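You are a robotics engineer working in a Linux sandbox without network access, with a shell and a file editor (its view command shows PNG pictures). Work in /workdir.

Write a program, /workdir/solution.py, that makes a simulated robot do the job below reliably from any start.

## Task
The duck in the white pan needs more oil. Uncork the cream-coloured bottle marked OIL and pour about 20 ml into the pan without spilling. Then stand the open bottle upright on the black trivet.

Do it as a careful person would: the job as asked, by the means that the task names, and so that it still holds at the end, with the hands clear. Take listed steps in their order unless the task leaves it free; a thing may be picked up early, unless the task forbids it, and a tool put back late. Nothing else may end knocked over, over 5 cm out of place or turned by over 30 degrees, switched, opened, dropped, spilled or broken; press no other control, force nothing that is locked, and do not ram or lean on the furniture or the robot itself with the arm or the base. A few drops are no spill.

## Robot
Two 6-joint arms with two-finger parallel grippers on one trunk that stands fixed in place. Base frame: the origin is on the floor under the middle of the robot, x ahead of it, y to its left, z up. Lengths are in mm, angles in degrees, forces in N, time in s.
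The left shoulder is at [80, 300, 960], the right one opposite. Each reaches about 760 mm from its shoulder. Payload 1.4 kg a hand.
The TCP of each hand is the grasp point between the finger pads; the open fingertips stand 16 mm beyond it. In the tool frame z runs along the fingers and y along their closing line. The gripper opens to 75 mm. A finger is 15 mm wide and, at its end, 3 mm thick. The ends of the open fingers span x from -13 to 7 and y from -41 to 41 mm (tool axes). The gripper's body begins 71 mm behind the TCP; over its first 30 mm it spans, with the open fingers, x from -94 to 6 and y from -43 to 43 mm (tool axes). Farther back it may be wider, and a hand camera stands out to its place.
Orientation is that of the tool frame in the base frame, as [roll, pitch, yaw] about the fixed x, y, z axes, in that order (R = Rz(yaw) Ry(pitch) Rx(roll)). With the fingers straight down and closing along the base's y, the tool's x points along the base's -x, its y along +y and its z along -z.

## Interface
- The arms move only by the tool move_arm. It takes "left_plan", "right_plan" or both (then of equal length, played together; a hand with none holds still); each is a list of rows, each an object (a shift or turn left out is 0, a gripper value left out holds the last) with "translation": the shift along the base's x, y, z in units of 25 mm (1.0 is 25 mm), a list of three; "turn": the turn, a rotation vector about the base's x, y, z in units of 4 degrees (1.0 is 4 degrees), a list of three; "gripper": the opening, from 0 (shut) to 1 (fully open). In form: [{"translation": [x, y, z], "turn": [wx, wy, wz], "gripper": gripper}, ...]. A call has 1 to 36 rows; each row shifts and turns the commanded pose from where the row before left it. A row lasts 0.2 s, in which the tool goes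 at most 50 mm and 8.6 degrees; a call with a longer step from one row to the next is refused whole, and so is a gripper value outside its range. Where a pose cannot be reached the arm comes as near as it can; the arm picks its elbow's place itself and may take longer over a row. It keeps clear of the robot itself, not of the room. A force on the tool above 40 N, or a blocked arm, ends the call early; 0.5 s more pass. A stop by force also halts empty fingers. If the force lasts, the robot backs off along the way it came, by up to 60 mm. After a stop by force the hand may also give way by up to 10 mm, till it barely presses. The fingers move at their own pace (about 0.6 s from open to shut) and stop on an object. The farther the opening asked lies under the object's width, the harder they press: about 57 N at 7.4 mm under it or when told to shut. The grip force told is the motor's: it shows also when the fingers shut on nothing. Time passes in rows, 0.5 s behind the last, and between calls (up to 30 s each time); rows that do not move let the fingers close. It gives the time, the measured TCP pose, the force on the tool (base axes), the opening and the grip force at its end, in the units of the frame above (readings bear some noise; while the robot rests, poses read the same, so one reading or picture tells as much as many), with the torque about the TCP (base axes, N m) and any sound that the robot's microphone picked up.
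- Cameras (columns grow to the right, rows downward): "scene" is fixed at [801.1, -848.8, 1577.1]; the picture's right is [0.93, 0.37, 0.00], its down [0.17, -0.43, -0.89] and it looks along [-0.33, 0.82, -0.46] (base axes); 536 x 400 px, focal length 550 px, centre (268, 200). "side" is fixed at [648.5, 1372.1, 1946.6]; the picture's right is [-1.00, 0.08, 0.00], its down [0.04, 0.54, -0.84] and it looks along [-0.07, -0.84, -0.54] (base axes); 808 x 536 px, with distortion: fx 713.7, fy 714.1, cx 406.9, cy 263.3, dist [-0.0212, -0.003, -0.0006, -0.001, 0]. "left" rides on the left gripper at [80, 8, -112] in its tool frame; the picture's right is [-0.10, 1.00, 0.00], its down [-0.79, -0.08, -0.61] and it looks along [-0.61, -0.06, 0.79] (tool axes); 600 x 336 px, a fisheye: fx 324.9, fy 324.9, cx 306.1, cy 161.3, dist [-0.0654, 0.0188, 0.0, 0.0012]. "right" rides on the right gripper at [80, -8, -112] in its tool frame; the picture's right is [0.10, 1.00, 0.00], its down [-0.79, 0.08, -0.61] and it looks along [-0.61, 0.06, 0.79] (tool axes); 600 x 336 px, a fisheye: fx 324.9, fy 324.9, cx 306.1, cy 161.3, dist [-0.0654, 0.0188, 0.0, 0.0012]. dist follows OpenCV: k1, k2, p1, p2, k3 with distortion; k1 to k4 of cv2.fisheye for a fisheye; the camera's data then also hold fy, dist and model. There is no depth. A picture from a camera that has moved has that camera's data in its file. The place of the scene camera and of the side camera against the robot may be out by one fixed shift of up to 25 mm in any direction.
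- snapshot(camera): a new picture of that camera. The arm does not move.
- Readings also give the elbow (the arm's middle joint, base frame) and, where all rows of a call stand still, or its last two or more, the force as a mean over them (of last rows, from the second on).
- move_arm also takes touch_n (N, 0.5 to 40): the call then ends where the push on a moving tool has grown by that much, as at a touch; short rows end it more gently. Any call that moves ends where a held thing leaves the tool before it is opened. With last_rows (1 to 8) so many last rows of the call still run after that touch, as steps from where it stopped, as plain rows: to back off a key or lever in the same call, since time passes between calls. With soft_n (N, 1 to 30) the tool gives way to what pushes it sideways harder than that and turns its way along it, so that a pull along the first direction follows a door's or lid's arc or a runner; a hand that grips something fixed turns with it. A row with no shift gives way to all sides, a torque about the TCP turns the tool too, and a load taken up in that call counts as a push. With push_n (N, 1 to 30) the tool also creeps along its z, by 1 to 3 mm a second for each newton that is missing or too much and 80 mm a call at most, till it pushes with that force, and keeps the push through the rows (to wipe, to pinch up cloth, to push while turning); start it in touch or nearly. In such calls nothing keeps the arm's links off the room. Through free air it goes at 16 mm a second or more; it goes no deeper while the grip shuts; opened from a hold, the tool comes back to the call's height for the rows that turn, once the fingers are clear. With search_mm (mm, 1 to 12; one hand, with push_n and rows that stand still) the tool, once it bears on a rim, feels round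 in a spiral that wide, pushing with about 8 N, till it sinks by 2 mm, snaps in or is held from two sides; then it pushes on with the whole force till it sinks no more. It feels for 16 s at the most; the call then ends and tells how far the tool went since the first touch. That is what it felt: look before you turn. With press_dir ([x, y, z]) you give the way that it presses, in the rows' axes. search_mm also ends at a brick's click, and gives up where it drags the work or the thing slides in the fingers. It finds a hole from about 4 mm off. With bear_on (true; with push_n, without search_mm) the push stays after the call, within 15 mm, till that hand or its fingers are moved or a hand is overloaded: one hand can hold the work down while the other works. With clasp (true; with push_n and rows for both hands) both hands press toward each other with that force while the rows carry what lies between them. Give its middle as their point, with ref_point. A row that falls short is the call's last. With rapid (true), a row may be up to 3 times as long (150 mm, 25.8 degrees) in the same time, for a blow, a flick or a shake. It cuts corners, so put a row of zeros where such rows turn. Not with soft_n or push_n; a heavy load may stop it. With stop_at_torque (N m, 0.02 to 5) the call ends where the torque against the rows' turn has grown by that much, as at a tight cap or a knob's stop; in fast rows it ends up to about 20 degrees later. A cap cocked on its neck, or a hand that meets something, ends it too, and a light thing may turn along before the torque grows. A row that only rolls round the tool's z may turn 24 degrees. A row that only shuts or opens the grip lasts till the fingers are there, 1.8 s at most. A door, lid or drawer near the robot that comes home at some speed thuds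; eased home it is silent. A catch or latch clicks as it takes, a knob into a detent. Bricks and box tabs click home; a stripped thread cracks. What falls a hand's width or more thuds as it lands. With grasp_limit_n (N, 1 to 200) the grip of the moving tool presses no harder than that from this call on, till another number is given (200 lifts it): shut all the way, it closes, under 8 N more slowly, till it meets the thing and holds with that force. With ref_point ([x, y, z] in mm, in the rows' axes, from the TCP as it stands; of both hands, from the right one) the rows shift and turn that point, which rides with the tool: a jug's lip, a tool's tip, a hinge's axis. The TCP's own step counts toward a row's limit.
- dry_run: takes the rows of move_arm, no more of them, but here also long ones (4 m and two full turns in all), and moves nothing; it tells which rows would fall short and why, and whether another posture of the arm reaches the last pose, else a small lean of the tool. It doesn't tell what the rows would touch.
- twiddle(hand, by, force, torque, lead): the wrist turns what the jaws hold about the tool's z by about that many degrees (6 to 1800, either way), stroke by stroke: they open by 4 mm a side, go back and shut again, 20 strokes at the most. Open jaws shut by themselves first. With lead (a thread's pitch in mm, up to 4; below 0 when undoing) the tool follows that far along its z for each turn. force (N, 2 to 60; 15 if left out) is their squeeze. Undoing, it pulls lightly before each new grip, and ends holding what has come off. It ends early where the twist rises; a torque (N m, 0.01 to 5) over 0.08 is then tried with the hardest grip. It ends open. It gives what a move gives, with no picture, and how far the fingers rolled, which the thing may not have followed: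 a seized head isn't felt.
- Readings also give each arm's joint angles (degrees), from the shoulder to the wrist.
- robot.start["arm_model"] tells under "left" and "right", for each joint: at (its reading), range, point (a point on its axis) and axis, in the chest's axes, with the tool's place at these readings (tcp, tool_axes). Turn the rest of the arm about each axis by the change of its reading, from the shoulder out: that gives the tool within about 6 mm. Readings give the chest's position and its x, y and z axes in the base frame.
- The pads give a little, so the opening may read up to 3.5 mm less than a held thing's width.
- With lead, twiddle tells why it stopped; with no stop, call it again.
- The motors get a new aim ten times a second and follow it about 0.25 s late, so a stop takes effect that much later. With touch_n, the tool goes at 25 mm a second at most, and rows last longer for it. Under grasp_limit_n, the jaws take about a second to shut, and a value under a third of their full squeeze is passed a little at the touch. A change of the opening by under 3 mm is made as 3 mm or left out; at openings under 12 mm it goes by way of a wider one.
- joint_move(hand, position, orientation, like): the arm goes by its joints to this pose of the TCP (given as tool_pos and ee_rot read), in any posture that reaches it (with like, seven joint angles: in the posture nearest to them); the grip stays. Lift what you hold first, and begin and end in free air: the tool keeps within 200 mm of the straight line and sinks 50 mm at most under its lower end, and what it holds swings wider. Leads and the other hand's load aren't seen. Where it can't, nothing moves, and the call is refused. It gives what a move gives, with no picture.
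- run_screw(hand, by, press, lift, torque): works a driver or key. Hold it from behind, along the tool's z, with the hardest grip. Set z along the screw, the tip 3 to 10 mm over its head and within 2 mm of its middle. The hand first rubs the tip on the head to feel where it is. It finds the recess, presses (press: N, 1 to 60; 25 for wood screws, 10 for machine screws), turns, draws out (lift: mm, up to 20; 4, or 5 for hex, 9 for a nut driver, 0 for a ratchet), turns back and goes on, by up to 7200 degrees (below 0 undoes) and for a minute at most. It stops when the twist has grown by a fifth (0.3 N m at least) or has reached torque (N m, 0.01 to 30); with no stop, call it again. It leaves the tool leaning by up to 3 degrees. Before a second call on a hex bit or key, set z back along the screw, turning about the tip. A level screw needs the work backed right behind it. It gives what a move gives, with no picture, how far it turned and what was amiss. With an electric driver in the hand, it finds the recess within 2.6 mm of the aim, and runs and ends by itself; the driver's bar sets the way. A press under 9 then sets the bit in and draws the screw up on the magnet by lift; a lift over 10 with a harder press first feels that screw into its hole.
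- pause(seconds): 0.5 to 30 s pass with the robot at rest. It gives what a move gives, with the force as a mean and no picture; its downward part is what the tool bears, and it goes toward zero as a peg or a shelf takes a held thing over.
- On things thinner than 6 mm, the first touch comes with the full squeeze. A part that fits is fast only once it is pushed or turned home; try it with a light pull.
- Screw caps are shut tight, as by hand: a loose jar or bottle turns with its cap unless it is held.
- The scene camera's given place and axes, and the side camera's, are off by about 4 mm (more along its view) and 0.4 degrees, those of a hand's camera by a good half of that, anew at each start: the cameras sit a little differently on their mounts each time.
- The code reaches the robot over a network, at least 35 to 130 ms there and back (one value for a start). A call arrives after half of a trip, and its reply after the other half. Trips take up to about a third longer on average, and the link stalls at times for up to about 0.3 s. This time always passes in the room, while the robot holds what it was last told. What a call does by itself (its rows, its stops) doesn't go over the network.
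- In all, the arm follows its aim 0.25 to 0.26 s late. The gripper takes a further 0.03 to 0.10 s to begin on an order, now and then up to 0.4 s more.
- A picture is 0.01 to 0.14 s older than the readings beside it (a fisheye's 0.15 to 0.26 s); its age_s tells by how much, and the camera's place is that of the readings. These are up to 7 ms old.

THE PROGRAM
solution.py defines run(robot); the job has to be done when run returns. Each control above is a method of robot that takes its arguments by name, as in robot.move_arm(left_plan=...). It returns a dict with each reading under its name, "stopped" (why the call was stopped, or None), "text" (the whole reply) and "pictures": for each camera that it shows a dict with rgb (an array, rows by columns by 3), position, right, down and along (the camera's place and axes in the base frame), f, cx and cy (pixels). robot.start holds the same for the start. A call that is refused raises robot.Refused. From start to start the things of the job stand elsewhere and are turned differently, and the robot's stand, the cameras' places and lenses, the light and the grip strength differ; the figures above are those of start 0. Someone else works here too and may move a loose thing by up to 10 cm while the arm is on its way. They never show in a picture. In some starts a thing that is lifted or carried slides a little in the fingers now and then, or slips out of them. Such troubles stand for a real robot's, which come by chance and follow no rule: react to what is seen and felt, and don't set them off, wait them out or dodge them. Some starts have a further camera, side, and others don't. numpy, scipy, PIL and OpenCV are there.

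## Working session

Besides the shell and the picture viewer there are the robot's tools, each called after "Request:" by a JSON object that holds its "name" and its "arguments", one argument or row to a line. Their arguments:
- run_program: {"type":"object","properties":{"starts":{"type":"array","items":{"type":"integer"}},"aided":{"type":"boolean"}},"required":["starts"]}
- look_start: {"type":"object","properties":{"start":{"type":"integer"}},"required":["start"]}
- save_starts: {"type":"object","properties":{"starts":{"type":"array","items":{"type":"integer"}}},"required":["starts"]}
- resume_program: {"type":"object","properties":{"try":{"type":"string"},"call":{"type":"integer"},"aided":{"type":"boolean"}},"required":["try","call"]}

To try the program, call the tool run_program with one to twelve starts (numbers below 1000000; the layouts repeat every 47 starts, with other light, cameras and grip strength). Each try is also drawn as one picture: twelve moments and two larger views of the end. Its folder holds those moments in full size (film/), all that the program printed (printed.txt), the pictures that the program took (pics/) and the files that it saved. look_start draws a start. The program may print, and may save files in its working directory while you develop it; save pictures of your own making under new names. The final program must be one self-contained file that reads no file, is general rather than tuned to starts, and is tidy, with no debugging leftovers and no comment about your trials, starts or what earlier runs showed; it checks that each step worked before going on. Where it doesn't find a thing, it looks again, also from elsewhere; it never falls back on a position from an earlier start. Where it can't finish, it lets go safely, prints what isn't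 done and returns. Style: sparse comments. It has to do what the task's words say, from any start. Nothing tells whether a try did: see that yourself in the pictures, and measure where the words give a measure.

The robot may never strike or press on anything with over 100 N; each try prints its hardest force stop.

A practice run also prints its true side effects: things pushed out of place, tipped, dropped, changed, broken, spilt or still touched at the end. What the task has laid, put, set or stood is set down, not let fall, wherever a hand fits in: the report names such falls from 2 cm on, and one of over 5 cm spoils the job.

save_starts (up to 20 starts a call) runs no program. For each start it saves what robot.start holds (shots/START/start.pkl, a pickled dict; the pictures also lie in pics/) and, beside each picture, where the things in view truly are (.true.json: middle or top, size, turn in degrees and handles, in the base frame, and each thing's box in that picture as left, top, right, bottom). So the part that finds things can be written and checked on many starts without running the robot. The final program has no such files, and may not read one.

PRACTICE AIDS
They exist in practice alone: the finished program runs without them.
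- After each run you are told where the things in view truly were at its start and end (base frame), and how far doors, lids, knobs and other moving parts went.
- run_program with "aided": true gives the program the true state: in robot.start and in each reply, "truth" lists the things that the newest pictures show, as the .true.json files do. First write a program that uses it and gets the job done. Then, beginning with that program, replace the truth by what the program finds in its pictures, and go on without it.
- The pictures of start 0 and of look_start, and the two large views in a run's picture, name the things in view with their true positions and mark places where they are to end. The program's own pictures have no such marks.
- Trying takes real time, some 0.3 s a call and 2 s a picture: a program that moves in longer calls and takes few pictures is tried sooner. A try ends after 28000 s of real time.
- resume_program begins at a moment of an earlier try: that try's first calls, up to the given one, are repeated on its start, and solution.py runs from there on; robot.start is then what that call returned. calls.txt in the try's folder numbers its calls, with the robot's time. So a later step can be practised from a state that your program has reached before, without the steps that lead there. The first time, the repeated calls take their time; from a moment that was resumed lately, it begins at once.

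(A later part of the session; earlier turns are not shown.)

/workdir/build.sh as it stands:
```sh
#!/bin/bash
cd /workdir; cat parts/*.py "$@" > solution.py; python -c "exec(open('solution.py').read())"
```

```bash
cd /workdir && ./build.sh && md5sum solution.py dev/solution_101.py && wc solution.py && cat solution.py
```

```text
8f0d9b81c9d6fb4f0ad39dda3c1d4fd1  solution.py
8f0d9b81c9d6fb4f0ad39dda3c1d4fd1  dev/solution_101.py
 1142  6660 55277 solution.py
"""Uncork the oil bottle, pour about 20 ml into the pan, stand the bottle on the trivet.

Lengths are in mm and angles in degrees, in the base frame. A pose is (position, rotation matrix).
"""
import time
from contextlib import suppress
from functools import cached_property
from itertools import product

import cv2
import numpy as np
from scipy.ndimage import gaussian_filter, maximum_filter, minimum_filter
from scipy.spatial.transform import Rotation

UP = np.array([0.0, 0.0, 1.0])
COUNTER_Z = 900.0
TRIVET_Z, TRIVET_RADIUS = 918.0, 90.0
PAN_RIM_Z, PAN_RADIUS, PAN_DEPTH = 963.0, 150.0, 54.0
NECK_HEIGHT, LIP_HEIGHT, CORK_HEIGHT = 136.0, 152.0, 161.0  # over the bottle's foot
BOTTLE_WEIGHT = 3.0  # N
# Grips on the standing bottle: (TCP short of its axis, TCP over its foot, pitch of the fingers).
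GRIP = 6.0, 87.0, 14.0  # as low as leaves the lip in view of the hand's camera
PINCH = 1.5, 167.5, 42.0  # on the cork, with the fingertips just over the lip
OVER, BEFORE, NEAR = (90, 205, 40), (62, 155, 31), (30, 114, 20)  # the way to GRIP
# From the middle of the pan's rim: where the hand's camera has the rim in view, where the oil falls beside
# the duck, and where the hand is out of the way of what spatters.
NEAR_SIDE, BARE_SPOT, ASIDE = np.array([[-70.0, -55, 50], [-28, -8, 40], [-200, -60, 120]])
FIRST_TILT = 76.0  # no oil comes yet
DOSE_TILT, DOSE_TIME = 4.65, 2.0  # 20 ml run out at this tilt beyond the first drops in this many seconds


class Trouble(Exception):
    """A step of the job did not work."""


class Stopped(Trouble):
    """A move ended early."""


# ---------------------------------------------------------------- geometry

def unit(v):
    return v / (np.linalg.norm(v, axis=-1, keepdims=True) + 1e-12)


def rotation(vector):
    return Rotation.from_rotvec(vector, degrees=True).as_matrix()


def rotvec(matrix):
    return Rotation.from_matrix(matrix).as_rotvec(degrees=True)


def level(heading):
    return np.array([np.cos(np.radians(heading)), np.sin(np.radians(heading)), 0.0])


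def bearing(v):
    return np.degrees(np.arctan2(v[1], v[0]))


def lean(axis):
    return np.degrees(np.arccos(np.clip(axis[2], -1, 1)))


def hand_axes(heading, pitch, roll=0.0):
    """Tool axes with the fingers pointing along heading and pitch degrees below level."""
    z = level(heading) * np.cos(np.radians(pitch)) - UP * np.sin(np.radians(pitch))
    y = level(heading + 90)
    return np.column_stack([np.cross(y, z), y, z]) @ rotation(roll * UP)


def hold(back, height, pitch, heading=0.0):
    """The hand's pose in the frame of a standing thing."""
    return height * UP - back * level(heading), hand_axes(heading, pitch)


def compose(outer, inner):
    return outer[0] + outer[1] @ inner[0], outer[1] @ inner[1]


def inverse(pose):
    return -pose[1].T @ pose[0], pose[1].T


def approach(bottle, heading, stage):
    """The hand's pose at a stage of its way to the bottle, square to the face that is nearest to heading."""
    return compose(bottle, hold(*stage, 90 * round(bearing(level(heading) @ bottle[1]) / 90)))


def difference(start, end):
    return end[0] - start[0], rotvec(end[1] @ start[1].T)


def apart(a, b):
    return np.linalg.norm((a - b)[:2])


class Chain:
    """Kinematics of one arm."""

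    JOINTS = [0, 1, 3, 4, 5, 6]
    STIFFNESS = np.array([80.0, 80.0, 80.0, 10.0, 10.0, 10.0])  # N m / rad

    def __init__(self, start, hand):
        model, chest = start["arm_model"][hand], np.array(start["chest position"])
        self.zero = np.array(model["at"])[self.JOINTS]
        self.limits = np.array(model["range"])[self.JOINTS]
        self.points = np.array(model["point"])[self.JOINTS] + chest
        self.axes = unit(np.array(model["axis"])[self.JOINTS])
        self.tool = (np.array(model["tcp"]) + chest,
                     Rotation.from_matrix(np.array(model["tool_axes"]).T).as_matrix())
        self.shoulder = self.points[0]

    def forward(self, q):
        """The tool pose and the Jacobian (shift rows, then turn rows, per radian)."""
        link, points, axes = (np.zeros(3), np.eye(3)), [], []
        for point, axis, angle in zip(self.points, self.axes, q - self.zero):
            points.append(link[0] + link[1] @ point)
            axes.append(link[1] @ axis)
            turn = rotation(axis * angle)
            link = compose(link, (point - turn @ point, turn))
        tool = compose(link, self.tool)
        return tool, np.vstack([np.cross(axes, tool[0] - points).T, np.transpose(axes)])

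    def solve(self, pose):
        """Joint angles for a pose, or None."""
        q, scale = np.array([0.0, 20, 110, 0, 90, 0]), np.array([1, 1, 1, 200, 200, 200.0])
        for _ in range(30):
            (p, axes), jacobian = self.forward(q)
            error = scale * np.r_[pose[0] - p, np.radians(rotvec(pose[1] @ axes.T))]
            if np.linalg.norm(error) < 0.5:
                return q
            jacobian = scale[:, None] * jacobian
            step = np.degrees(np.linalg.solve(jacobian.T @ jacobian + 25 * np.eye(6), jacobian.T @ error))
            q = np.clip(q + step * min(1, 20 / np.abs(step).max()), *self.limits.T)
        return None

    def margin(self, *poses):
        """Degrees left to the nearest joint limit, straight elbow or folded wrist; below 0 if out of reach."""
        least = 90.0
        for pose in poses:
            q = self.solve(pose)
            if q is None:
                return -1.0
            least = min(least, *(q - self.limits[:, 0]), *(self.limits[:, 1] - q), q[2] - 32, 80 - abs(q[4] - 90))
        return least

    def strain(self, q, force):
        """As a function of n, the command with which the soft joints put out n times this force at the TCP."""
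        give = np.degrees(self.forward(q)[1][:3].T @ force / 1000 / self.STIFFNESS)
        return lambda n: self.forward(q + n * give)[0]


# ---------------------------------------------------------------- pictures

def ramp(x, low, high):
    return np.clip((x - low) / (high - low), 0, 1)


def sample(image, pixels):
    flat = pixels.reshape(-1, pixels.shape[-2], 2).astype(np.float32)
    values = cv2.remap(image, flat, None, cv2.INTER_LINEAR, borderMode=cv2.BORDER_REPLICATE)
    return values.reshape(pixels.shape[:-1] + image.shape[2:])


class View:
    """A picture with its camera; for a hand's camera also the hand's pose and opening."""

    def __init__(self, picture, hand=None, gap=None):
        self.rgb = np.asarray(picture["rgb"], np.float32)[..., :3]
        self.eye = np.array(picture["position"], float)
        self.axes = Rotation.from_matrix([picture[key] for key in ("right", "down", "along")]).as_matrix()
        self.focal = np.array([picture["f"], picture.get("fy", picture["f"])])
        self.middle = np.array([picture["cx"], picture["cy"]])
        self.dist = picture.get("dist", [0.0] * 5)
        self.fisheye = picture.get("model") == "fisheye"
        self.hand, self.gap = hand, gap

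    def project(self, points):
        x, y, z = np.moveaxis((points - self.eye) @ self.axes.T, -1, 0)
        k = self.dist
        if self.fisheye:
            r = np.hypot(x, y) + 1e-9
            angle = np.arctan2(r, z)
            gain = angle * np.polyval([k[3], k[2], k[1], k[0], 1], angle ** 2) / r
        else:
            z = np.maximum(z, 1e-3)
            r2 = np.minimum((x * x + y * y) / z ** 2, 1.5)
            gain = np.polyval([k[4], k[1], k[0], 1], r2) / z
        return np.stack([x * gain, y * gain], -1) * self.focal + self.middle

    def sees(self, points):
        """Which points lie in the picture and not behind the camera's own gripper."""
        u, v = np.moveaxis(self.project(points), -1, 0)
        seen = (u > 2) & (v > 2) & (u < self.rgb.shape[1] - 3) & (v < self.rgb.shape[0] - 3)
        if self.hand is not None:
            eye, ray = (self.eye - self.hand[0]) @ self.hand[1], (points - self.eye) @ self.hand[1]
            length = np.linalg.norm(ray, axis=-1)
            for reach in range(78, 190, 6):
                x, y, z = np.moveaxis(eye + ray * (reach / length)[..., None], -1, 0)
                out = np.abs(y) - self.gap / 2
                finger = (z < 18) & (x > 0.93 * z - 30) & (out > 0) & (out < 9 - 0.25 * z)
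                body = (z < -66) & (np.abs(y) < 55)
                seen &= ~((finger | body) & (x < 10) & (reach < length))
        return seen

    @cached_property
    def colour(self):
        """Log brightness, red-green and yellow-blue, scaled so that faint changes of hue count."""
        r, g, b = np.moveaxis(np.log(self.rgb + 30), -1, 0)
        return np.dstack([gaussian_filter((r + g + b) / 3, 0.7),
                          gaussian_filter(2.5 * (r - g), 1.0), gaussian_filter(2.0 * ((r + g) / 2 - b), 1.0)])

    @cached_property
    def tensor(self):
        dv, du = np.gradient(self.colour, axis=(0, 1))
        return np.dstack([(du * du).sum(-1), (dv * dv).sum(-1), (du * dv).sum(-1)])

    def edge(self, pixels, normals):
        """The strength of edges across the normals, less that of edges along them."""
        uu, vv, uv = np.moveaxis(sample(self.tensor, pixels), -1, 0)
        nu, nv = np.moveaxis(normals, -1, 0)
        return np.sqrt(np.maximum((uu - vv) * (nu * nu - nv * nv) + 4 * uv * nu * nv - 0.4 * (uu + vv), 0))

    @cached_property
    def woodiness(self):
        white = np.percentile(self.rgb[::4, ::4], 92, axis=(0, 1)).astype(np.float32) + 1
        r, g, b = np.moveaxis(gaussian_filter(self.rgb * white.mean() / white, (0.6, 0.6, 0)), -1, 0)
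        hue = (g - b) / np.maximum(r - b, 1)
        return ramp((r - b) / (r + 10), 0.2, 0.5) * ramp(hue, 0.18, 0.33) * ramp(hue, 0.8, 0.65)


# The inner and the outer edge of a finger as its camera sees them (tool axes, y from the pad).
FINGER = {-1: [(-4.4, 0, 14), (-12.6, 0, 6), (-25.8, 0, -13), (-38.3, 0, -33)],
          1: [(6, 3.6, 10), (6, 7.9, -13), (6, 14.4, -28), (6, 21.8, -46), (6, 25, -55)]}


def mount_error(view):
    """How far a hand's camera sits from its given place (tool axes), judged by the outline of the dark fingers."""
    edges = np.vstack([np.linspace((*a, outward), (*b, outward), 8)
                       for outward, line in FINGER.items() for a, b in zip(line, line[1:])]) + [0, view.gap / 2, 0, 0]
    edges = np.vstack([edges, edges * [1, -1, 1, -1]])
    best = np.zeros(3)
    for step, count in ((1.6, 8), (0.4, 5)):
        shifts = best + step * np.array(list(product(range(-count, count + 1), repeat=3)))
        points = view.hand[0] + (edges[:, :3] - shifts[:, None]) @ view.hand[1].T
        outside, inside = (sample(view.colour[..., 0], view.project(points + side * edges[:, 3:] * view.hand[1][:, 1]))
                           for side in (step, -step))
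        score = np.tanh(2 * (outside - inside)).mean(-1)
        best = shifts[score.argmax()]
    return best if score.max() > 0.3 else np.zeros(3)


# ---------------------------------------------------------------- the bottle and its cork

def surface(profile, aspect=1.0, power=2.0):
    """Points and normals of a body whose superelliptic section follows a (radius, height) profile."""
    profile = np.array(profile, float)
    rings = np.vstack([np.linspace(a, b, int(np.linalg.norm(b - a) / 3) + 1, endpoint=False)
                       for a, b in zip(profile, profile[1:])] + [profile[-1]])
    angles = np.linspace(0, 2 * np.pi, 48, endpoint=False)
    section = np.column_stack([np.cos(angles), np.sin(angles), 0 * angles])
    section = section / (np.abs(section) ** power).sum(1, keepdims=True) ** (1 / power) * [1, aspect, 0]
    points = rings[:, :1, None] * section + rings[:, 1:, None] * UP
    return points, unit(np.cross(np.roll(points, -1, 1) - np.roll(points, 1, 1), np.gradient(points, axis=0)))


PROFILE = [(20, 0), (22.5, 0.3), (24, 1.5), (24.5, 4), (24.5, 106), (23.7, 112), (20.8, 118), (11.3, 131),
           (11.2, 146), (12.5, 148), (12.5, 151), (12, 151.8), (10.5, 152)]
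BOTTLE = [surface(PROFILE, 43 / 49, 5.4)]
SHOULDER = [surface([(24.5, 95)] + PROFILE[4:], 43 / 49, 5.4)]
CORKED = [surface(PROFILE[:-2], 43 / 49, 5.4),
          surface([(11, 153.9), (12.2, 154), (12.7, 155), (13.5, 166), (12.9, 168), (11.5, 169), (9, 169.2)])]


def outline(shapes, pose, view):
    """The visible points of the shapes' silhouette, their pixels and the normals in the picture."""
    eye, found = (view.eye - pose[0]) @ pose[1], []
    for points, normals in shapes:
        both = np.concatenate([points, normals], -1)
        facing = ((points - eye) * normals).sum(-1)
        for a, b, fa, fb in ((both, np.roll(both, 1, 1), facing, np.roll(facing, 1, 1)),
                             (both[1:], both[:-1], facing[1:], facing[:-1])):
            cut = fa * fb < 0
            found.append(a[cut] + (b[cut] - a[cut]) * (fa[cut] / (fa[cut] - fb[cut]))[:, None])
    found = np.vstack(found)
    points, normals = pose[0] + found[:, :3] @ pose[1].T, found[:, 3:] @ pose[1].T
    seen = view.sees(points)
    points, normals = points[seen], normals[seen]
    pixels = view.project(points)
    cell = 1.5 * view.focal[0] / np.linalg.norm(pose[0] + 100 * pose[1][:, 2] - view.eye)
    _, kept = np.unique((pixels // cell) @ [1, 4096], return_index=True)
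    return points[kept], pixels[kept], unit(view.project(points[kept] + normals[kept]) - pixels[kept])


def support(shapes, pose, view):
    """How well the picture's edges bear out the silhouette, from 0 to 1."""
    _, pixels, normals = outline(shapes, pose, view)
    if len(pixels) < 20:
        return 0.0
    before, on, beyond = view.edge(pixels + np.array([-1.5, 0, 1.5])[:, None, None] * normals, normals)
    beside = np.maximum(before, beyond)
    return float(np.mean(on / (0.015 + np.maximum(on, beside)) * ramp(on / (1e-6 + beside), 0.6, 1.3)))


def fit(shapes, pose, view, spread, widths=(4, 3, 2, 1.5, 1, 1), prior=None):
    """Draw the silhouette onto the edges. spread: how far shift (mm) and turn (degrees) may be off the prior."""
    prior = prior or pose
    stiffness = 4 / np.square(spread)
    for width in widths:
        points, pixels, normals = outline(shapes, pose, view)
        if len(pixels) < 20:
            break
        offsets = np.linspace(-2.5, 2.5, 21) * max(width, 1.2)
        strength = view.edge(pixels[:, None] + offsets[:, None] * normals[:, None], normals[:, None])
        near = np.exp(-0.5 * (offsets / (1.5 * width)) ** 2)
        likely = strength ** 2 * (strength / (0.01 + maximum_filter(strength, (1, 7)))) ** 2 / (strength + 0.03) ** 1.5 * near
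        total = likely.sum(1) + 1e-9
        wanted = likely @ offsets / total
        weight = total / (total + 0.1) / (1 + (wanted / width) ** 2)
        pivot = pose[0] + 100 * pose[1][:, 2]
        motions = [axis + 0 * points for axis in pose[1].T] + [np.radians(np.cross(axis, points - pivot)) for axis in pose[1].T]
        jacobian = ((view.project(points + np.array(motions)) - pixels) * normals).sum(-1)
< truncated lines 329-828 >
...e, right=self.over(foot, 25))
        self.lower_bottle()
        return self.release_bottle()

    # ------------------------------------------------------------ the cork

    def uncork(self):
        arms = self.arms
        low = {hand: arms.pose(hand) for hand in arms.chain if arms.pose(hand)[0][2] < 1000}
        if low:
            arms.go(**{hand: (place * [1, 1, 0] + 1030 * UP, axes) for hand, (place, axes) in low.items()})
        station = np.array([400.0, -90, 1178]), rotation(29 * level(235))  # where both arms pull with little friction
        for deeper in (0, 2, 0, 4, -2, 2):
            self.secure()
            with suppress(Stopped):
                arms.go(1, True, right=compose(station, hold(GRIP[0], GRIP[1] - CORK_HEIGHT, GRIP[2], 94)))
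            if not self.holding():
                continue
            self.open = self.pinch(deeper) and self.pull()
            if self.open:
                return self.put_cork_down()
            self.release_cork()
        raise Trouble("the cork could not be drawn")

    def pinch(self, deeper):
        """Take hold of the cork, with the left hand squarely opposite the right."""
        arms, bottle = self.arms, self.bottle()
        opposite = bearing(self.held[1][2]) + 180

        def aim(back):
            grip = hold(PINCH[0] - deeper + back, PINCH[1] + back / 8 - deeper / 2, PINCH[2], opposite)
            return lambda bottle: compose(bottle, grip)

        arms.swing(left=aim(150)(bottle))
        bottle = self.home_in("left", bottle, aim(80), lambda view, guess: measure_corked(view, guess, 60), 12)
        bottle = bottle and self.home_in("left", bottle, aim(25), lambda view, guess: measure_close(view, CORKED, guess), 5)
        if not bottle:
            return False
        target = aim(0)(bottle)
        for tolerance in (3, 4, 5):
            arms.go(0.5, True, left=target)
            if np.linalg.norm(arms.pose("left")[0] - target[0]) < tolerance:
                self.cork = compose(inverse(arms.pose("left")), bottle)
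                return 20 < arms.grip("left", 0) < 30
        return False

    def pull(self):
        """Tug the hands apart, harder each time, in such a way that the soft wrists stay as they are."""
        arms, slack, taut = self.arms, 4, False
        axis = compose(arms.pose("left"), self.cork)[1][:, 2]
        start = {hand: arms.pose(hand)[0] for hand in arms.chain}
        strains = {"left": arms.strain("left", axis), "right": arms.strain("right", -self.bottle()[1][:, 2])}
        # Both hands also rise with the pull, so that the bottle's recoil stays clear of the counter.
        paths = {hand: lambda n, strain=strain: (strain(n)[0] + n * UP, strain(n)[1]) for hand, strain in strains.items()}
        for force in range(10, 47, 2):
            rise = np.linspace(slack, force, np.clip(force // 4, 5, 7))
            try:
                if not taut:
                    arms.play(paths, [0, slack / 2, slack])
                arms.play(paths, np.r_[rise, force, rise[::-1]], rapid=force > 34)
                taut = True
            except Stopped:
                taut = False
            left, right = (arms.pose(hand)[0] - start[hand] for hand in ("left", "right"))
            gripping = arms.gap("left") > 18 and self.holding()
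            if "pop" in arms.reading["text"] or gripping and (left - right) @ axis > 30:
                return True
            if not gripping:
                break
            if not taut:
                arms.shift(0.5, **dict.fromkeys(start, (-(left + right) / 2, np.zeros(3))))
        if taut:
            arms.play(paths, [slack, slack / 2, 0])
        return False

    def release_cork(self):
        self.cork = None
        self.arms.grip("left", 75)
        self.arms.shift(0.6, left=(40 * UP - 80 * self.arms.pose("left")[1][:, 2], np.zeros(3)))

    def put_cork_down(self):
        """Stand the cork on a bare spot of the counter, left of the trivet."""
        arms = self.arms
        if self.holding():
            arms.go(0.7, right=(np.array([430.0, -190, 1085]), hand_axes(40, GRIP[2])))
        with suppress(Stopped):
            anchor = self.stance[0] * [1, 1, 0] + [0, 200, TRIVET_Z] if self.trivet is None else self.trivet
            arms.swing(left=self.vantage("left", anchor + [20, 170, 0], 180))
            view = arms.look("left")
            score, seen = find_trivet(view, self.trivet)
            if score > 0.6:
                anchor = self.trivet = seen
            spots = [anchor + [x, y, COUNTER_Z - TRIVET_Z] for y in (200, 240, 280) for x in (10, 40, 70)]
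            spot = min(spots, key=lambda spot: max(clutter(view, spot), 0.03))
            spot[2] = max(COUNTER_Z, spot[2])
            axes = hand_axes(bearing(spot - arms.chain["left"].shoulder), PINCH[2] + 2)
            arms.go(left=(spot + 120 * UP, axes))
            arms.go(0.5, True, left=(spot + 68 * UP, axes))
            if arms.gap("left") > 18:
                arms.lower("left", 110)
        if arms.gap("left") < 18:
            print("The cork has slipped out of the hand.")
        self.cork = None
        arms.grip("left", 60)
        arms.shift(0.5, left=(80 * UP - 30 * arms.pose("left")[1][:, 2], np.zeros(3)))
        arms.grip("left", 75)

    # ------------------------------------------------------------ pouring

    def find_pan(self):
        """Look for the pan with the fixed cameras and, while its place is unknown, with the left hand's."""
        arms = self.arms
        pans = [place for score, place in (find_pan(arms.look(name)) for name in self.cameras) if score > 0.45]
        if pans and (self.pan is None or min(apart(place, self.pan) for place in pans) > 30):
            self.pan = np.mean(pans, 0)
        for y in (-100, -300, 100):
            if self.pan is None:
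                arms.swing(left=self.vantage("left", np.array([800, y, 0]), 580, 1180))
                score, place = find_pan(arms.look("left"))
                self.pan = np.r_[place[:2], PAN_RIM_Z] if score > 0.55 else None
        if self.pan is None:
            raise Trouble("the pan was not found")
        self.rim = self.pan + (self.stance[0][2] - COUNTER_Z) * UP

    def over_pan(self, tilt, spot):
        """The hand's pose with the tilted bottle at a spot's height over the rim and its lip, once level, over that spot."""
        spot, tipped = self.rim + spot, np.radians(min(tilt, FIRST_TILT))
        z = spot[2] + 25 * np.sin(tipped) + self.held[0][0] * np.cos(tipped)
        shoulder = self.arms.chain["right"].shoulder * [1, 1, 0]
        heading, pitch = bearing(spot - shoulder), GRIP[2] - 4
        reach = min(apart(spot, shoulder), 728 - max(z - 1050, 0))  # a stretched arm is unsteady
        lip = hand_axes(heading - 8, pitch, -90) @ (self.held[0] + LIP_HEIGHT * self.held[1][:, 2])
        return shoulder + reach * level(heading) - lip * [1, 1, 0] + z * UP, hand_axes(heading - 8, pitch, self.skew - tilt)

    def tilt(self):
        return lean(self.bottle()[1][:, 2]) + self.skew

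    def roll(self, angle):
        arms = self.arms
        place, axes = arms.pose("right")
        try:
            arms.play({"right": lambda s: (np.zeros(3), rotation(-s * axes[:, 2]))}, [0, angle, angle])
        except Stopped:  # the hand sags after a stop
            arms.go(0.5, right=(place, axes @ rotation(-angle * UP)))
            arms.wait(1)

    def watch(self, before=None):
        """How much stirs under the lip, whether the pan has got more oil since a picture before, and the last picture."""
        views = []
        for _ in range(5):
            views.append(self.arms.look("right"))
            time.sleep(0.05)
        wetter = before is not None and yellowing(before, views[-1], self.rim) > 0.06
        return np.median(flicker(views, self.bottle())), wetter, views[-1]

    def pour(self):
        self.find_trivet()
        for slide in (10, 14, 14, 18, 18, 18):
            with suppress(Stopped):
                self.secure(slide)
                self.tip_over_pan(slide)
                if not self.poured:
                    self.regrip()
            if self.poured:
                return
        raise Trouble("the bottle could not be held steady over the pan")

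    def tip_over_pan(self, slide):
        arms = self.arms
        self.find_pan()
        arms.go(0.8, right=self.over_pan(0, NEAR_SIDE + 10 * UP))
        if not self.held_well(slide):
            return
        self.find_pan()
        arms.go(0.6, right=self.over_pan(0, NEAR_SIDE))
        spot = NEAR_SIDE
        try:
            arms.follow({"right": lambda s: self.over_pan(FIRST_TILT * s, NEAR_SIDE)}, 0.6, 2)
            if not self.held_well(slide):
                return
            score, rim = measure_rim(arms.look("right"), self.rim)
            self.rim, spot = rim if score > 0.35 else self.rim, BARE_SPOT
            for above in (15, 6, 0):  # coming from above, the joints' friction helps to carry the arm
                place, axes = self.over_pan(FIRST_TILT, spot + above * UP)
                shift, turn = difference(arms.pose("right"), (place, axes))
                arms.shift(0.4, 1, right=(shift - np.clip(shift[2], 0, 8) * UP, turn))
            if self.held_well(slide):
                self.dose()
        finally:
            top, up_first = self.tilt(), np.array([3, 3, 0.8])
            arms.follow({"right": lambda s: self.over_pan(top * (1 - s), spot + (ASIDE - spot) * s ** up_first)}, 1, 0)

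    def dose(self):
        """Tip the bottle little by little till oil shows, then to the angle beyond the first drops that lets out the dose."""
        arms, first = self.arms, None
        stir, _, view = self.watch()
        stirs = [stir]
        while self.tilt() < 105:
            self.roll(0.5)
            stir, wetter, view = self.watch(view)
            stream, dripped = np.clip(3 * np.median(stirs), 10, 14), first is not None
            stirs.append(stir)
            if not (wetter or stir > stream):
                first = None
            elif not dripped:
                first = self.tilt()
            if wetter or dripped and stir > stream:
                full = first + DOSE_TILT
                self.roll(full - self.tilt())
                end = arms.reading["t"] + DOSE_TIME
                if full - self.tilt() > 0.7:
                    self.roll(full - self.tilt())
                stir, wetter, view = self.watch(view)
                if wetter or stir > stream:
                    self.poured = True
                    arms.wait(0.5)
                    return time.sleep(max(0, end - arms.reading["t"]))
                first = None
        raise Trouble("no oil came")

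    # ------------------------------------------------------------ the trivet

    def find_trivet(self):
        """Look at the trivet with the left hand's camera, going elsewhere if it is not in view."""
        arms = self.arms
        known = [] if self.trivet is None else [self.trivet]
        for place in known + [np.array([450, y, TRIVET_Z]) for y in (150, 0, 300, -150)]:
            for _ in range(2):
                pose = self.vantage("left", place + [0, 50, 0], 180)
                if np.linalg.norm(arms.pose("left")[0] - pose[0]) > 40:
                    arms.swing(left=pose)
                score, seen = find_trivet(arms.look("left"), place)
                if score < 0.6:
                    break
                if apart(seen, place) < 60:
                    self.trivet = seen
                    return
                place = seen
        raise Trouble("the trivet was not found")

    def miss(self, bottle, camera="left"):
        """The level way from the bottle's foot to the trivet's middle, and the bottle, each if the camera sees it."""
        view = self.arms.look(camera)
        found, trivet = find_trivet(view, self.trivet)
        score, seen = measure_open(view, bottle)
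        seen = seen if score > 0.3 else None
        return (trivet - (seen or bottle)[0]) * [1, 1, 0] if found > 0.5 else None, seen

    def land(self):
        """Bring the bottle down on the trivet; gives whether it may be let go."""
        arms = self.arms
        outward = (self.trivet - arms.chain["right"].shoulder) * [1, 1, 0]
        short = unit(outward) * np.clip(np.linalg.norm(outward) - 660, 0, 40)  # the arm's reach ends there
        foot = np.r_[self.trivet[:2], TRIVET_Z] - short
        arms.go(right=self.over(foot, 100))
        self.check_hold()
        for _ in range(3):
            with suppress(Trouble):
                arms.go(0.6, True, right=self.over(foot, 25))
            if not self.holding():
                self.lower_bottle()
                return True
            miss, _ = self.miss(self.bottle())
            if miss is None or np.linalg.norm(miss) > 80:
                break
            if np.linalg.norm(miss - short) < 30:
                self.lower_bottle()
                miss, _ = self.miss(self.bottle())
                if miss is None or np.linalg.norm(miss) < 50 or not self.holding():
                    return True
                break
            foot = foot + miss - short
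        arms.go(0.6, right=self.over(foot, 100))
        arms.go(right=self.over(foot - [0, 220, 0], 100))
        return False

    def stand_on_trivet(self):
        for _ in range(4):
            self.check_hold()
            self.find_trivet()
            try:
                if not self.land():
                    continue
            except Stopped:
                continue
            bottle, heading = self.release_bottle()
            self.withdraw(bottle, heading)
            sights = [self.miss(bottle, camera) for camera in self.arms.chain]
            misses = [np.linalg.norm(miss) for miss, seen in sights if miss is not None and seen]
            if not misses:
                raise Trouble("the bottle is not seen standing on the trivet")
            if min(misses) < TRIVET_RADIUS - 30:
                return
            self.take_again(bottle, heading)
        raise Trouble("the bottle could not be brought onto the trivet")

    def let_go(self):
        """Set down whatever the hands still hold."""
        if self.cork is not None:
            (self.put_cork_down if self.open else self.release_cork)()
        if self.holding(15):
            self.check_hold()
            self.withdraw(*self.stand_on_counter())


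def run(robot):
    job = Job(robot)
    steps = [("uncork the bottle", job.uncork), ("pour the oil", job.pour),
             ("stand the bottle on the trivet", job.stand_on_trivet)]
    try:
        while steps:
            steps[0][1]()
            steps.pop(0)
    except (Trouble, robot.Refused) as trouble:
        print("Not done: %s (%s)." % (", ".join(name for name, _ in steps), trouble))
        try:
            job.let_go()
        except (Trouble, robot.Refused) as trouble:
            print("The hands could not be emptied (%s)." % trouble)
```

```bash
cd /workdir && sed -n 325,600p solution.py
```

```text
        off = np.r_[(prior[0] + 100 * prior[1][:, 2] - pivot) @ pose[1], rotvec(pose[1].T @ prior[1])]
        step = np.linalg.solve((jacobian * weight) @ jacobian.T + np.diag(stiffness),
                               jacobian @ (weight * wanted) + stiffness * off)
        axes = pose[1] @ rotation(step[3:])
        pose = pivot + pose[1] @ step[:3] - 100 * axes[:, 2], axes
    return pose


def cork_candidates(view, places, count):
    """The places of a grid at which the picture shows a cork-sized spot of wood."""
    pixels = view.project(places)
    scale = view.focal[0] / np.linalg.norm(places - view.eye, axis=-1)[..., None]
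    sums = cv2.integral(view.woodiness, sdepth=cv2.CV_32F)

    def total(half):
        return sum(du * dv * sample(sums, pixels + 0.5 + half * scale * [du, dv]) for du in (-1, 1) for dv in (-1, 1))

    score = (total(8) / 256 - (total(26) - total(17)) / 1548) / scale[..., 0] ** 2 * view.sees(places)
    peaks = (score == maximum_filter(score, 9)) & (score > max(0.15, 0.5 * score.max()))
    return places[peaks][np.argsort(-score[peaks])[:count]]


def grid(origin, first, second):
    return origin + first[:, None] + second[None]


def plane(xs, ys, z):
    return grid(z * UP, np.outer(xs, [1, 0, 0]), np.outer(ys, [0, 1, 0]))


def cork_of(pose):
    return pose[0] + CORK_HEIGHT * pose[1][:, 2]


def best_fit(shapes, starts, view, spread):
    """The support and the pose of the best fit from any of the starting poses."""
    def ranked(pairs, widths):
        poses = [(fit(shapes, pose, view, spread, widths, start), start) for pose, start in pairs]
        return sorted(((support(shapes, pose, view), pose, start) for pose, start in poses), key=lambda r: -r[0])

    rough = ranked([(start, start) for start in starts], (3, 2, 1.5))
    fine = ranked([(pose, start) for _, pose, start in rough[:6]], (2, 1.5, 1, 1, 1))
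    return fine[0][:2] if fine else (0.0, None)


def bottle_starts(view, corks, axes, yaws=(0,), ranges=(1,), leans=(0,)):
    for cork, yaw, scale, tip in product(corks, yaws, ranges, leans):
        turned = rotation(tip * view.axes[2]) @ axes @ rotation(yaw * UP)
        yield view.eye + scale * (cork - view.eye) - CORK_HEIGHT * turned[:, 2], turned


def search_bottle(view):
    """Look for the corked bottle all over the front of the counter."""
    corks = cork_candidates(view, plane(np.arange(300, 720, 4), np.arange(-480, 400, 4), COUNTER_Z + CORK_HEIGHT), 4)
    if view.hand is None:
        return best_fit(CORKED, bottle_starts(view, corks, np.eye(3), range(0, 180, 30)), view, [10, 10, 4, 1, 1, 20])
    starts = bottle_starts(view, corks[:3], np.eye(3), range(0, 180, 30), (0.8, 0.9, 1, 1.1, 1.22))
    return best_fit(CORKED, starts, view, [25, 25, 25, 4, 4, 20])


def across(view, reach, step):
    steps = np.arange(-reach, reach + step / 2, step)
    return grid(0, np.outer(steps, view.axes[0]), np.outer(steps, view.axes[1]))


def snapped(view, shapes, starts, reach, count):
    """The starting poses, shifted across the view to where their silhouettes meet most edges."""
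    for place, axes in starts:
        shifts = across(view, reach, 2 * np.linalg.norm(place + 100 * axes[:, 2] - view.eye) / view.focal[0])
        points, _, normals = outline(shapes, (place, axes), view)
        if len(points) > 20:
            strength = view.edge(view.project(points[::3] + shifts[..., None, :]), normals[::3])
            score = (strength / (strength + 0.03)).mean(-1)
            peaks = score == maximum_filter(score, 5)
            yield from ((place + shift, axes) for shift in shifts[peaks][np.argsort(-score[peaks])[:count]])


def measure_corked(view, guess, reach, yaws=(0,), twist=1):
    """Fit the corked bottle within reach of where it is expected; it may lean otherwise than expected."""
    corks = cork_candidates(view, cork_of(guess) + across(view, reach, 2), 2)
    starts = bottle_starts(view, corks, guess[1], yaws, (0.8, 0.87, 0.94, 1, 1.07, 1.15), (-8, -4, 0, 4, 8))
    return best_fit(CORKED, snapped(view, CORKED, starts, 6, 1), view, [25, 25, 25, 3, 3, twist])


def measure_close(view, shapes, guess):
    """Fit shapes that are nearly where they are expected."""
    starts = bottle_starts(view, [cork_of(guess)], guess[1], (0,), (0.9, 0.95, 1, 1.05, 1.1), (-2, 0, 2))
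    return best_fit(shapes, snapped(view, shapes, starts, 14, 2), view, [10, 10, 10, 0.5, 0.5, 0.5])


def measure_open(view, guess):
    starts = bottle_starts(view, [cork_of(guess)], guess[1], (0,), (0.9, 1, 1.1), (-6, 0, 6))
    return best_fit(BOTTLE, snapped(view, BOTTLE, starts, 55, 2), view, [25, 25, 25, 4, 4, 6])


def measure_held(view, guess):
    """The bottle in the hand whose camera took the picture; it may have slid down or swivelled between the pads."""
    fits = []
    for slide, swivel in product(range(0, 29, 7), (0, -6, 6)):
        slid = compose(guess, (-slide * UP, np.eye(3)))
        start, prior = (compose((view.hand[0], view.hand[1] @ rotation([0, turn, 0])), slid) for turn in (swivel, 0))
        pose = fit(BOTTLE, start, view, [4, 4, 6, 3, 3, 2], (3, 2, 1.5, 1.5, 1, 1), prior)
        held = compose(inverse(view.hand), pose)
        doubt = ((inverse(held)[0][2] - inverse(guess)[0][2]) / 58) ** 2  # the neck's base can pass for the lip
        fits.append(((support(BOTTLE, pose, view) + support(SHOULDER, pose, view)) / 2 - doubt, held))
    return max(fits, key=lambda found: found[0])


# ---------------------------------------------------------------- the trivet and the pan

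def find_disc(view, feature, radius, skirt, places):
    """The score (0 to 1) and the middle of the level disc that the feature fills best, among the places."""
    spokes = np.array([level(angle) for angle in range(0, 360, 10)])
    scores = []
    for chunk in np.array_split(places, len(places) // 2000 + 1):
        middle = chunk[:, None]
        hem = np.clip(2 * (unit((view.eye - middle) * [1, 1, 0]) * spokes).sum(-1, keepdims=True), 0, 1) * skirt * UP
        contrast = sum(np.clip(sample(feature, view.project(middle + (1 - band) * radius * spokes))
                               - sample(feature, view.project(middle + (1 + band) * radius * spokes - hem)), -0.5, 1)
                       for band in (0.05, 0.14)) / 2
        seen = view.sees(middle + radius * spokes)
        scores.append((contrast * seen).sum(1) / np.maximum(seen.sum(1), 0.6 * len(spokes)))
    scores = np.concatenate(scores)
    weights = np.maximum(scores - scores.max() + 0.03, 0) * (np.linalg.norm(places - places[scores.argmax()], axis=1) < 40)
    return scores.max(), weights @ places / weights.sum()


def find_round(view, feature, radius, skirt, region):
    """A hand's camera is placed less surely, so there the distance is judged by the size."""
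    places = region.reshape(-1, 3)
    scales = [1] if view.hand is None else [0.8, 0.9, 1, 1.12, 1.25]
    _, middle = find_disc(view, feature, radius, skirt, np.vstack([view.eye + s * (places - view.eye) for s in scales]))
    steps = np.arange(-15, 16, 3.0)
    places = (middle + plane(steps, steps, 0)).reshape(-1, 3)
    scales = [1] if view.hand is None else np.linspace(0.9, 1.1, 11)
    return find_disc(view, feature, radius, skirt, np.vstack([view.eye + s * (places - view.eye) for s in scales]))


def find_trivet(view, near=None):
    darkness, steps = -gaussian_filter(view.colour[..., 0], 0.7) / 0.8, np.arange(-130, 131, 10)
    anywhere = plane(np.arange(330, 660, 10), np.arange(-400, 500, 10), TRIVET_Z)
    return find_round(view, darkness, TRIVET_RADIUS, 14, anywhere if near is None else near + plane(steps, steps, 0))


def find_pan(view):
    r, g, b = np.moveaxis(gaussian_filter(view.rgb, (1, 1, 0)), -1, 0)
    creaminess = (np.minimum(r, g) - b) / (np.maximum(r, g) + 60) / 0.1
    return find_round(view, creaminess, PAN_RADIUS, 0, plane(np.arange(600, 1000, 12), np.arange(-450, 300, 12), PAN_RIM_Z))


def measure_rim(view, guess):
    """The middle of the pan's rim from close by, where its dark edge meets the white outside."""
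    spokes = np.array([level(angle) for angle in range(0, 360, 3)])
    spokes = spokes[spokes @ unit(view.eye - guess) > 0.3]
    for step, count, width in ((5, 11, 1.5), (2, 10, 0.6)):
        places = guess + step * np.array(list(product(range(-count, count + 1), repeat=3)))
        points = places[:, None] + (PAN_RADIUS + 1.5) * spokes
        edge, wall = (sample(view.colour[..., 0], view.project(points + out * (spokes - UP))) for out in (-width, width))
        seen = view.sees(points)
        score = (np.tanh(wall - edge) * seen).sum(-1) / np.maximum(seen.sum(-1), 20)
        weights = np.maximum(score - 0.95 * score.max(), 1e-9)
        guess = weights @ places / weights.sum()
    return score.max(), guess


def clutter(view, spot):
    """How much edge the counter shows round a spot."""
    steps = np.arange(-50, 51, 2.0)
    points = (spot + plane(steps, steps, 0)).reshape(-1, 3)
    points = points[view.sees(points)]
    if len(points) < 0.4 * len(steps) ** 2:
        return np.inf
    return np.sqrt(np.percentile(sample(view.tensor, view.project(points))[:, :2].sum(-1), 99))


# ---------------------------------------------------------------- the oil

def change(first, second):
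    """How much each pixel's yellowness differs between two pictures, exposure and shake aside."""
    dark, bright = sorted((first, second), key=np.mean)
    levels = [np.percentile(rgb[::2, ::2], np.linspace(0, 100, 41), axis=(0, 1)) for rgb in (dark, bright)]
    dark = np.dstack([np.interp(dark[..., c], levels[0][:, c], levels[1][:, c]) for c in range(3)])
    a, b = (gaussian_filter(rgb @ [0.25, 0.25, -1], (0.8, 1.6)) for rgb in (dark, bright))
    differs, slope = np.abs(a - b), np.hypot(*np.gradient((a + b) / 2))
    steep = slope > np.percentile(slope, 97)
    shake = np.percentile(differs[steep] / slope[steep], 75)
    return differs - 2 * shake * maximum_filter(slope, 3)


def flicker(views, bottle):
    """How much stirs under the tipped bottle's neck from each picture, taken at rest, to the next."""
    corners = np.array([bottle[0] + height * bottle[1][:, 2] - drop * UP
                        for height, drop in ((122, 5), (160, 5), (164, 45), (122, 45))])
    pixels = np.round(views[0].project(corners)).astype(np.int32)
    region = cv2.fillPoly(np.zeros(views[0].rgb.shape[:2], np.uint8), [pixels], 1) > 0
    return [change(a.rgb, b.rgb)[region].max(initial=0) for a, b in zip(views, views[1:])]


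def yellowing(before, after, rim):
    """How much yellower the bare floor in the pan's middle has become, against the rest of it."""
    steps = np.arange(-100, 101, 2.0)
    points, radius = rim + plane(steps, steps, -PAN_DEPTH), np.hypot(*np.meshgrid(steps, steps))
    old, new = (gaussian_filter(np.log(sample(view.rgb, view.project(points)) + 8), (1, 1, 0)) for view in (before, after))
    seen = minimum_filter(before.sees(points) & after.sees(points), 5) & (radius < 100)
    bare = seen & (radius < 80)
    if bare.sum() < 200:
        return 0.0
    for unlike, share in ((maximum_filter(old @ [1, -1, 0], 5), 25),
                          (maximum_filter(old.mean(-1), 5) - minimum_filter(old.mean(-1), 5), 40)):
        bare &= unlike <= np.percentile(unlike[bare], share)
    rise = (new - old) @ [0, 1, -1]
    return np.percentile(rise[bare], 75) - np.median(rise[seen])


# ---------------------------------------------------------------- motion

def steps_of(path, marks):
    poses = [path(mark) for mark in marks]
    return list(map(difference, poses, poses[1:]))


class Arms:
    """Moves by the measured pose, so that sag and friction are made up for."""

    def __init__(self, robot):
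        self.robot, self.reading = robot, robot.start
        self.chain = {hand: Chain(robot.start, hand) for hand in ("left", "right")}
        self.mount = {hand: mount_error(View(robot.start["pictures"][hand], self.pose(hand), self.gap(hand)))
                      for hand in self.chain}

    def pose(self, hand):
        return (np.array(self.reading[hand + "_tool_pos"]),
                Rotation.from_euler("xyz", self.reading[hand + "_ee_rot"], degrees=True).as_matrix())

    def joints(self, hand):
        return np.array(self.reading[hand + "_joint angles"])[Chain.JOINTS]

    def gap(self, hand):
        return self.reading[hand + "_finger_gap"]

    def look(self, camera):
        picture = self.robot.snapshot(camera=camera)["pictures"][camera]
        if camera not in self.chain:
            return View(picture)
        picture["position"] = picture["position"] + self.pose(camera)[1] @ self.mount[camera]
        return View(picture, self.pose(camera), self.gap(camera))

    def wait(self, seconds):
        self.reading = self.robot.pause(seconds=seconds)

    def play(self, paths, marks, **options):
        """Step the command along paths (hand: function from a mark to a pose), a row from mark to mark."""
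        plans = {hand + "_plan": [{"translation": (shift / 25).tolist(), "turn": (turn / 4).tolist()}
                                  for shift, turn in steps_of(path, marks)] for hand, path in paths.items()}
        for first in range(0, len(marks) - 1, 36):
            self.reading = self.robot.move_arm(**{key: rows[first:first + 36] for key, rows in plans.items()}, **options)
            if self.reading["stopped"]:
                raise Stopped("a move was %s" % self.reading["stopped"])

    def follow(self, paths, pace, rest):
        """Play paths from 0 to 1 with a soft start and end."""
        size = 8 / pace * max(max(np.linalg.norm(shift) / 40, np.linalg.norm(turn) / 7)
                              for path in paths.values() for shift, turn in steps_of(path, np.linspace(0, 1, 9)))
        count = 1 if size < 0.35 else int(np.ceil(size + 1.5))
        shares = np.minimum(np.minimum(np.arange(1, count + 1), np.arange(count, 0, -1)), 2.5)
        self.play(paths, np.r_[0, np.cumsum(shares) / shares.sum(), np.ones(rest)])

    def shift(self, pace=1.0, rest=0, **moves):
        """Shift and turn the commanded poses, hand=(shift, turn)."""
        self.follow({hand: lambda s, move=move: (s * move[0], rotation(s * move[1]))
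                     for hand, move in moves.items()}, pace, rest)

    def go(self, pace=1.0, exact=False, **targets):
        """Move straight to the poses, hand=pose; with exact, correct what is left and come to rest."""
        for attempt in range(4 if exact else 1):
            errors = {hand: difference(self.pose(hand), target) for hand, target in targets.items()}
```

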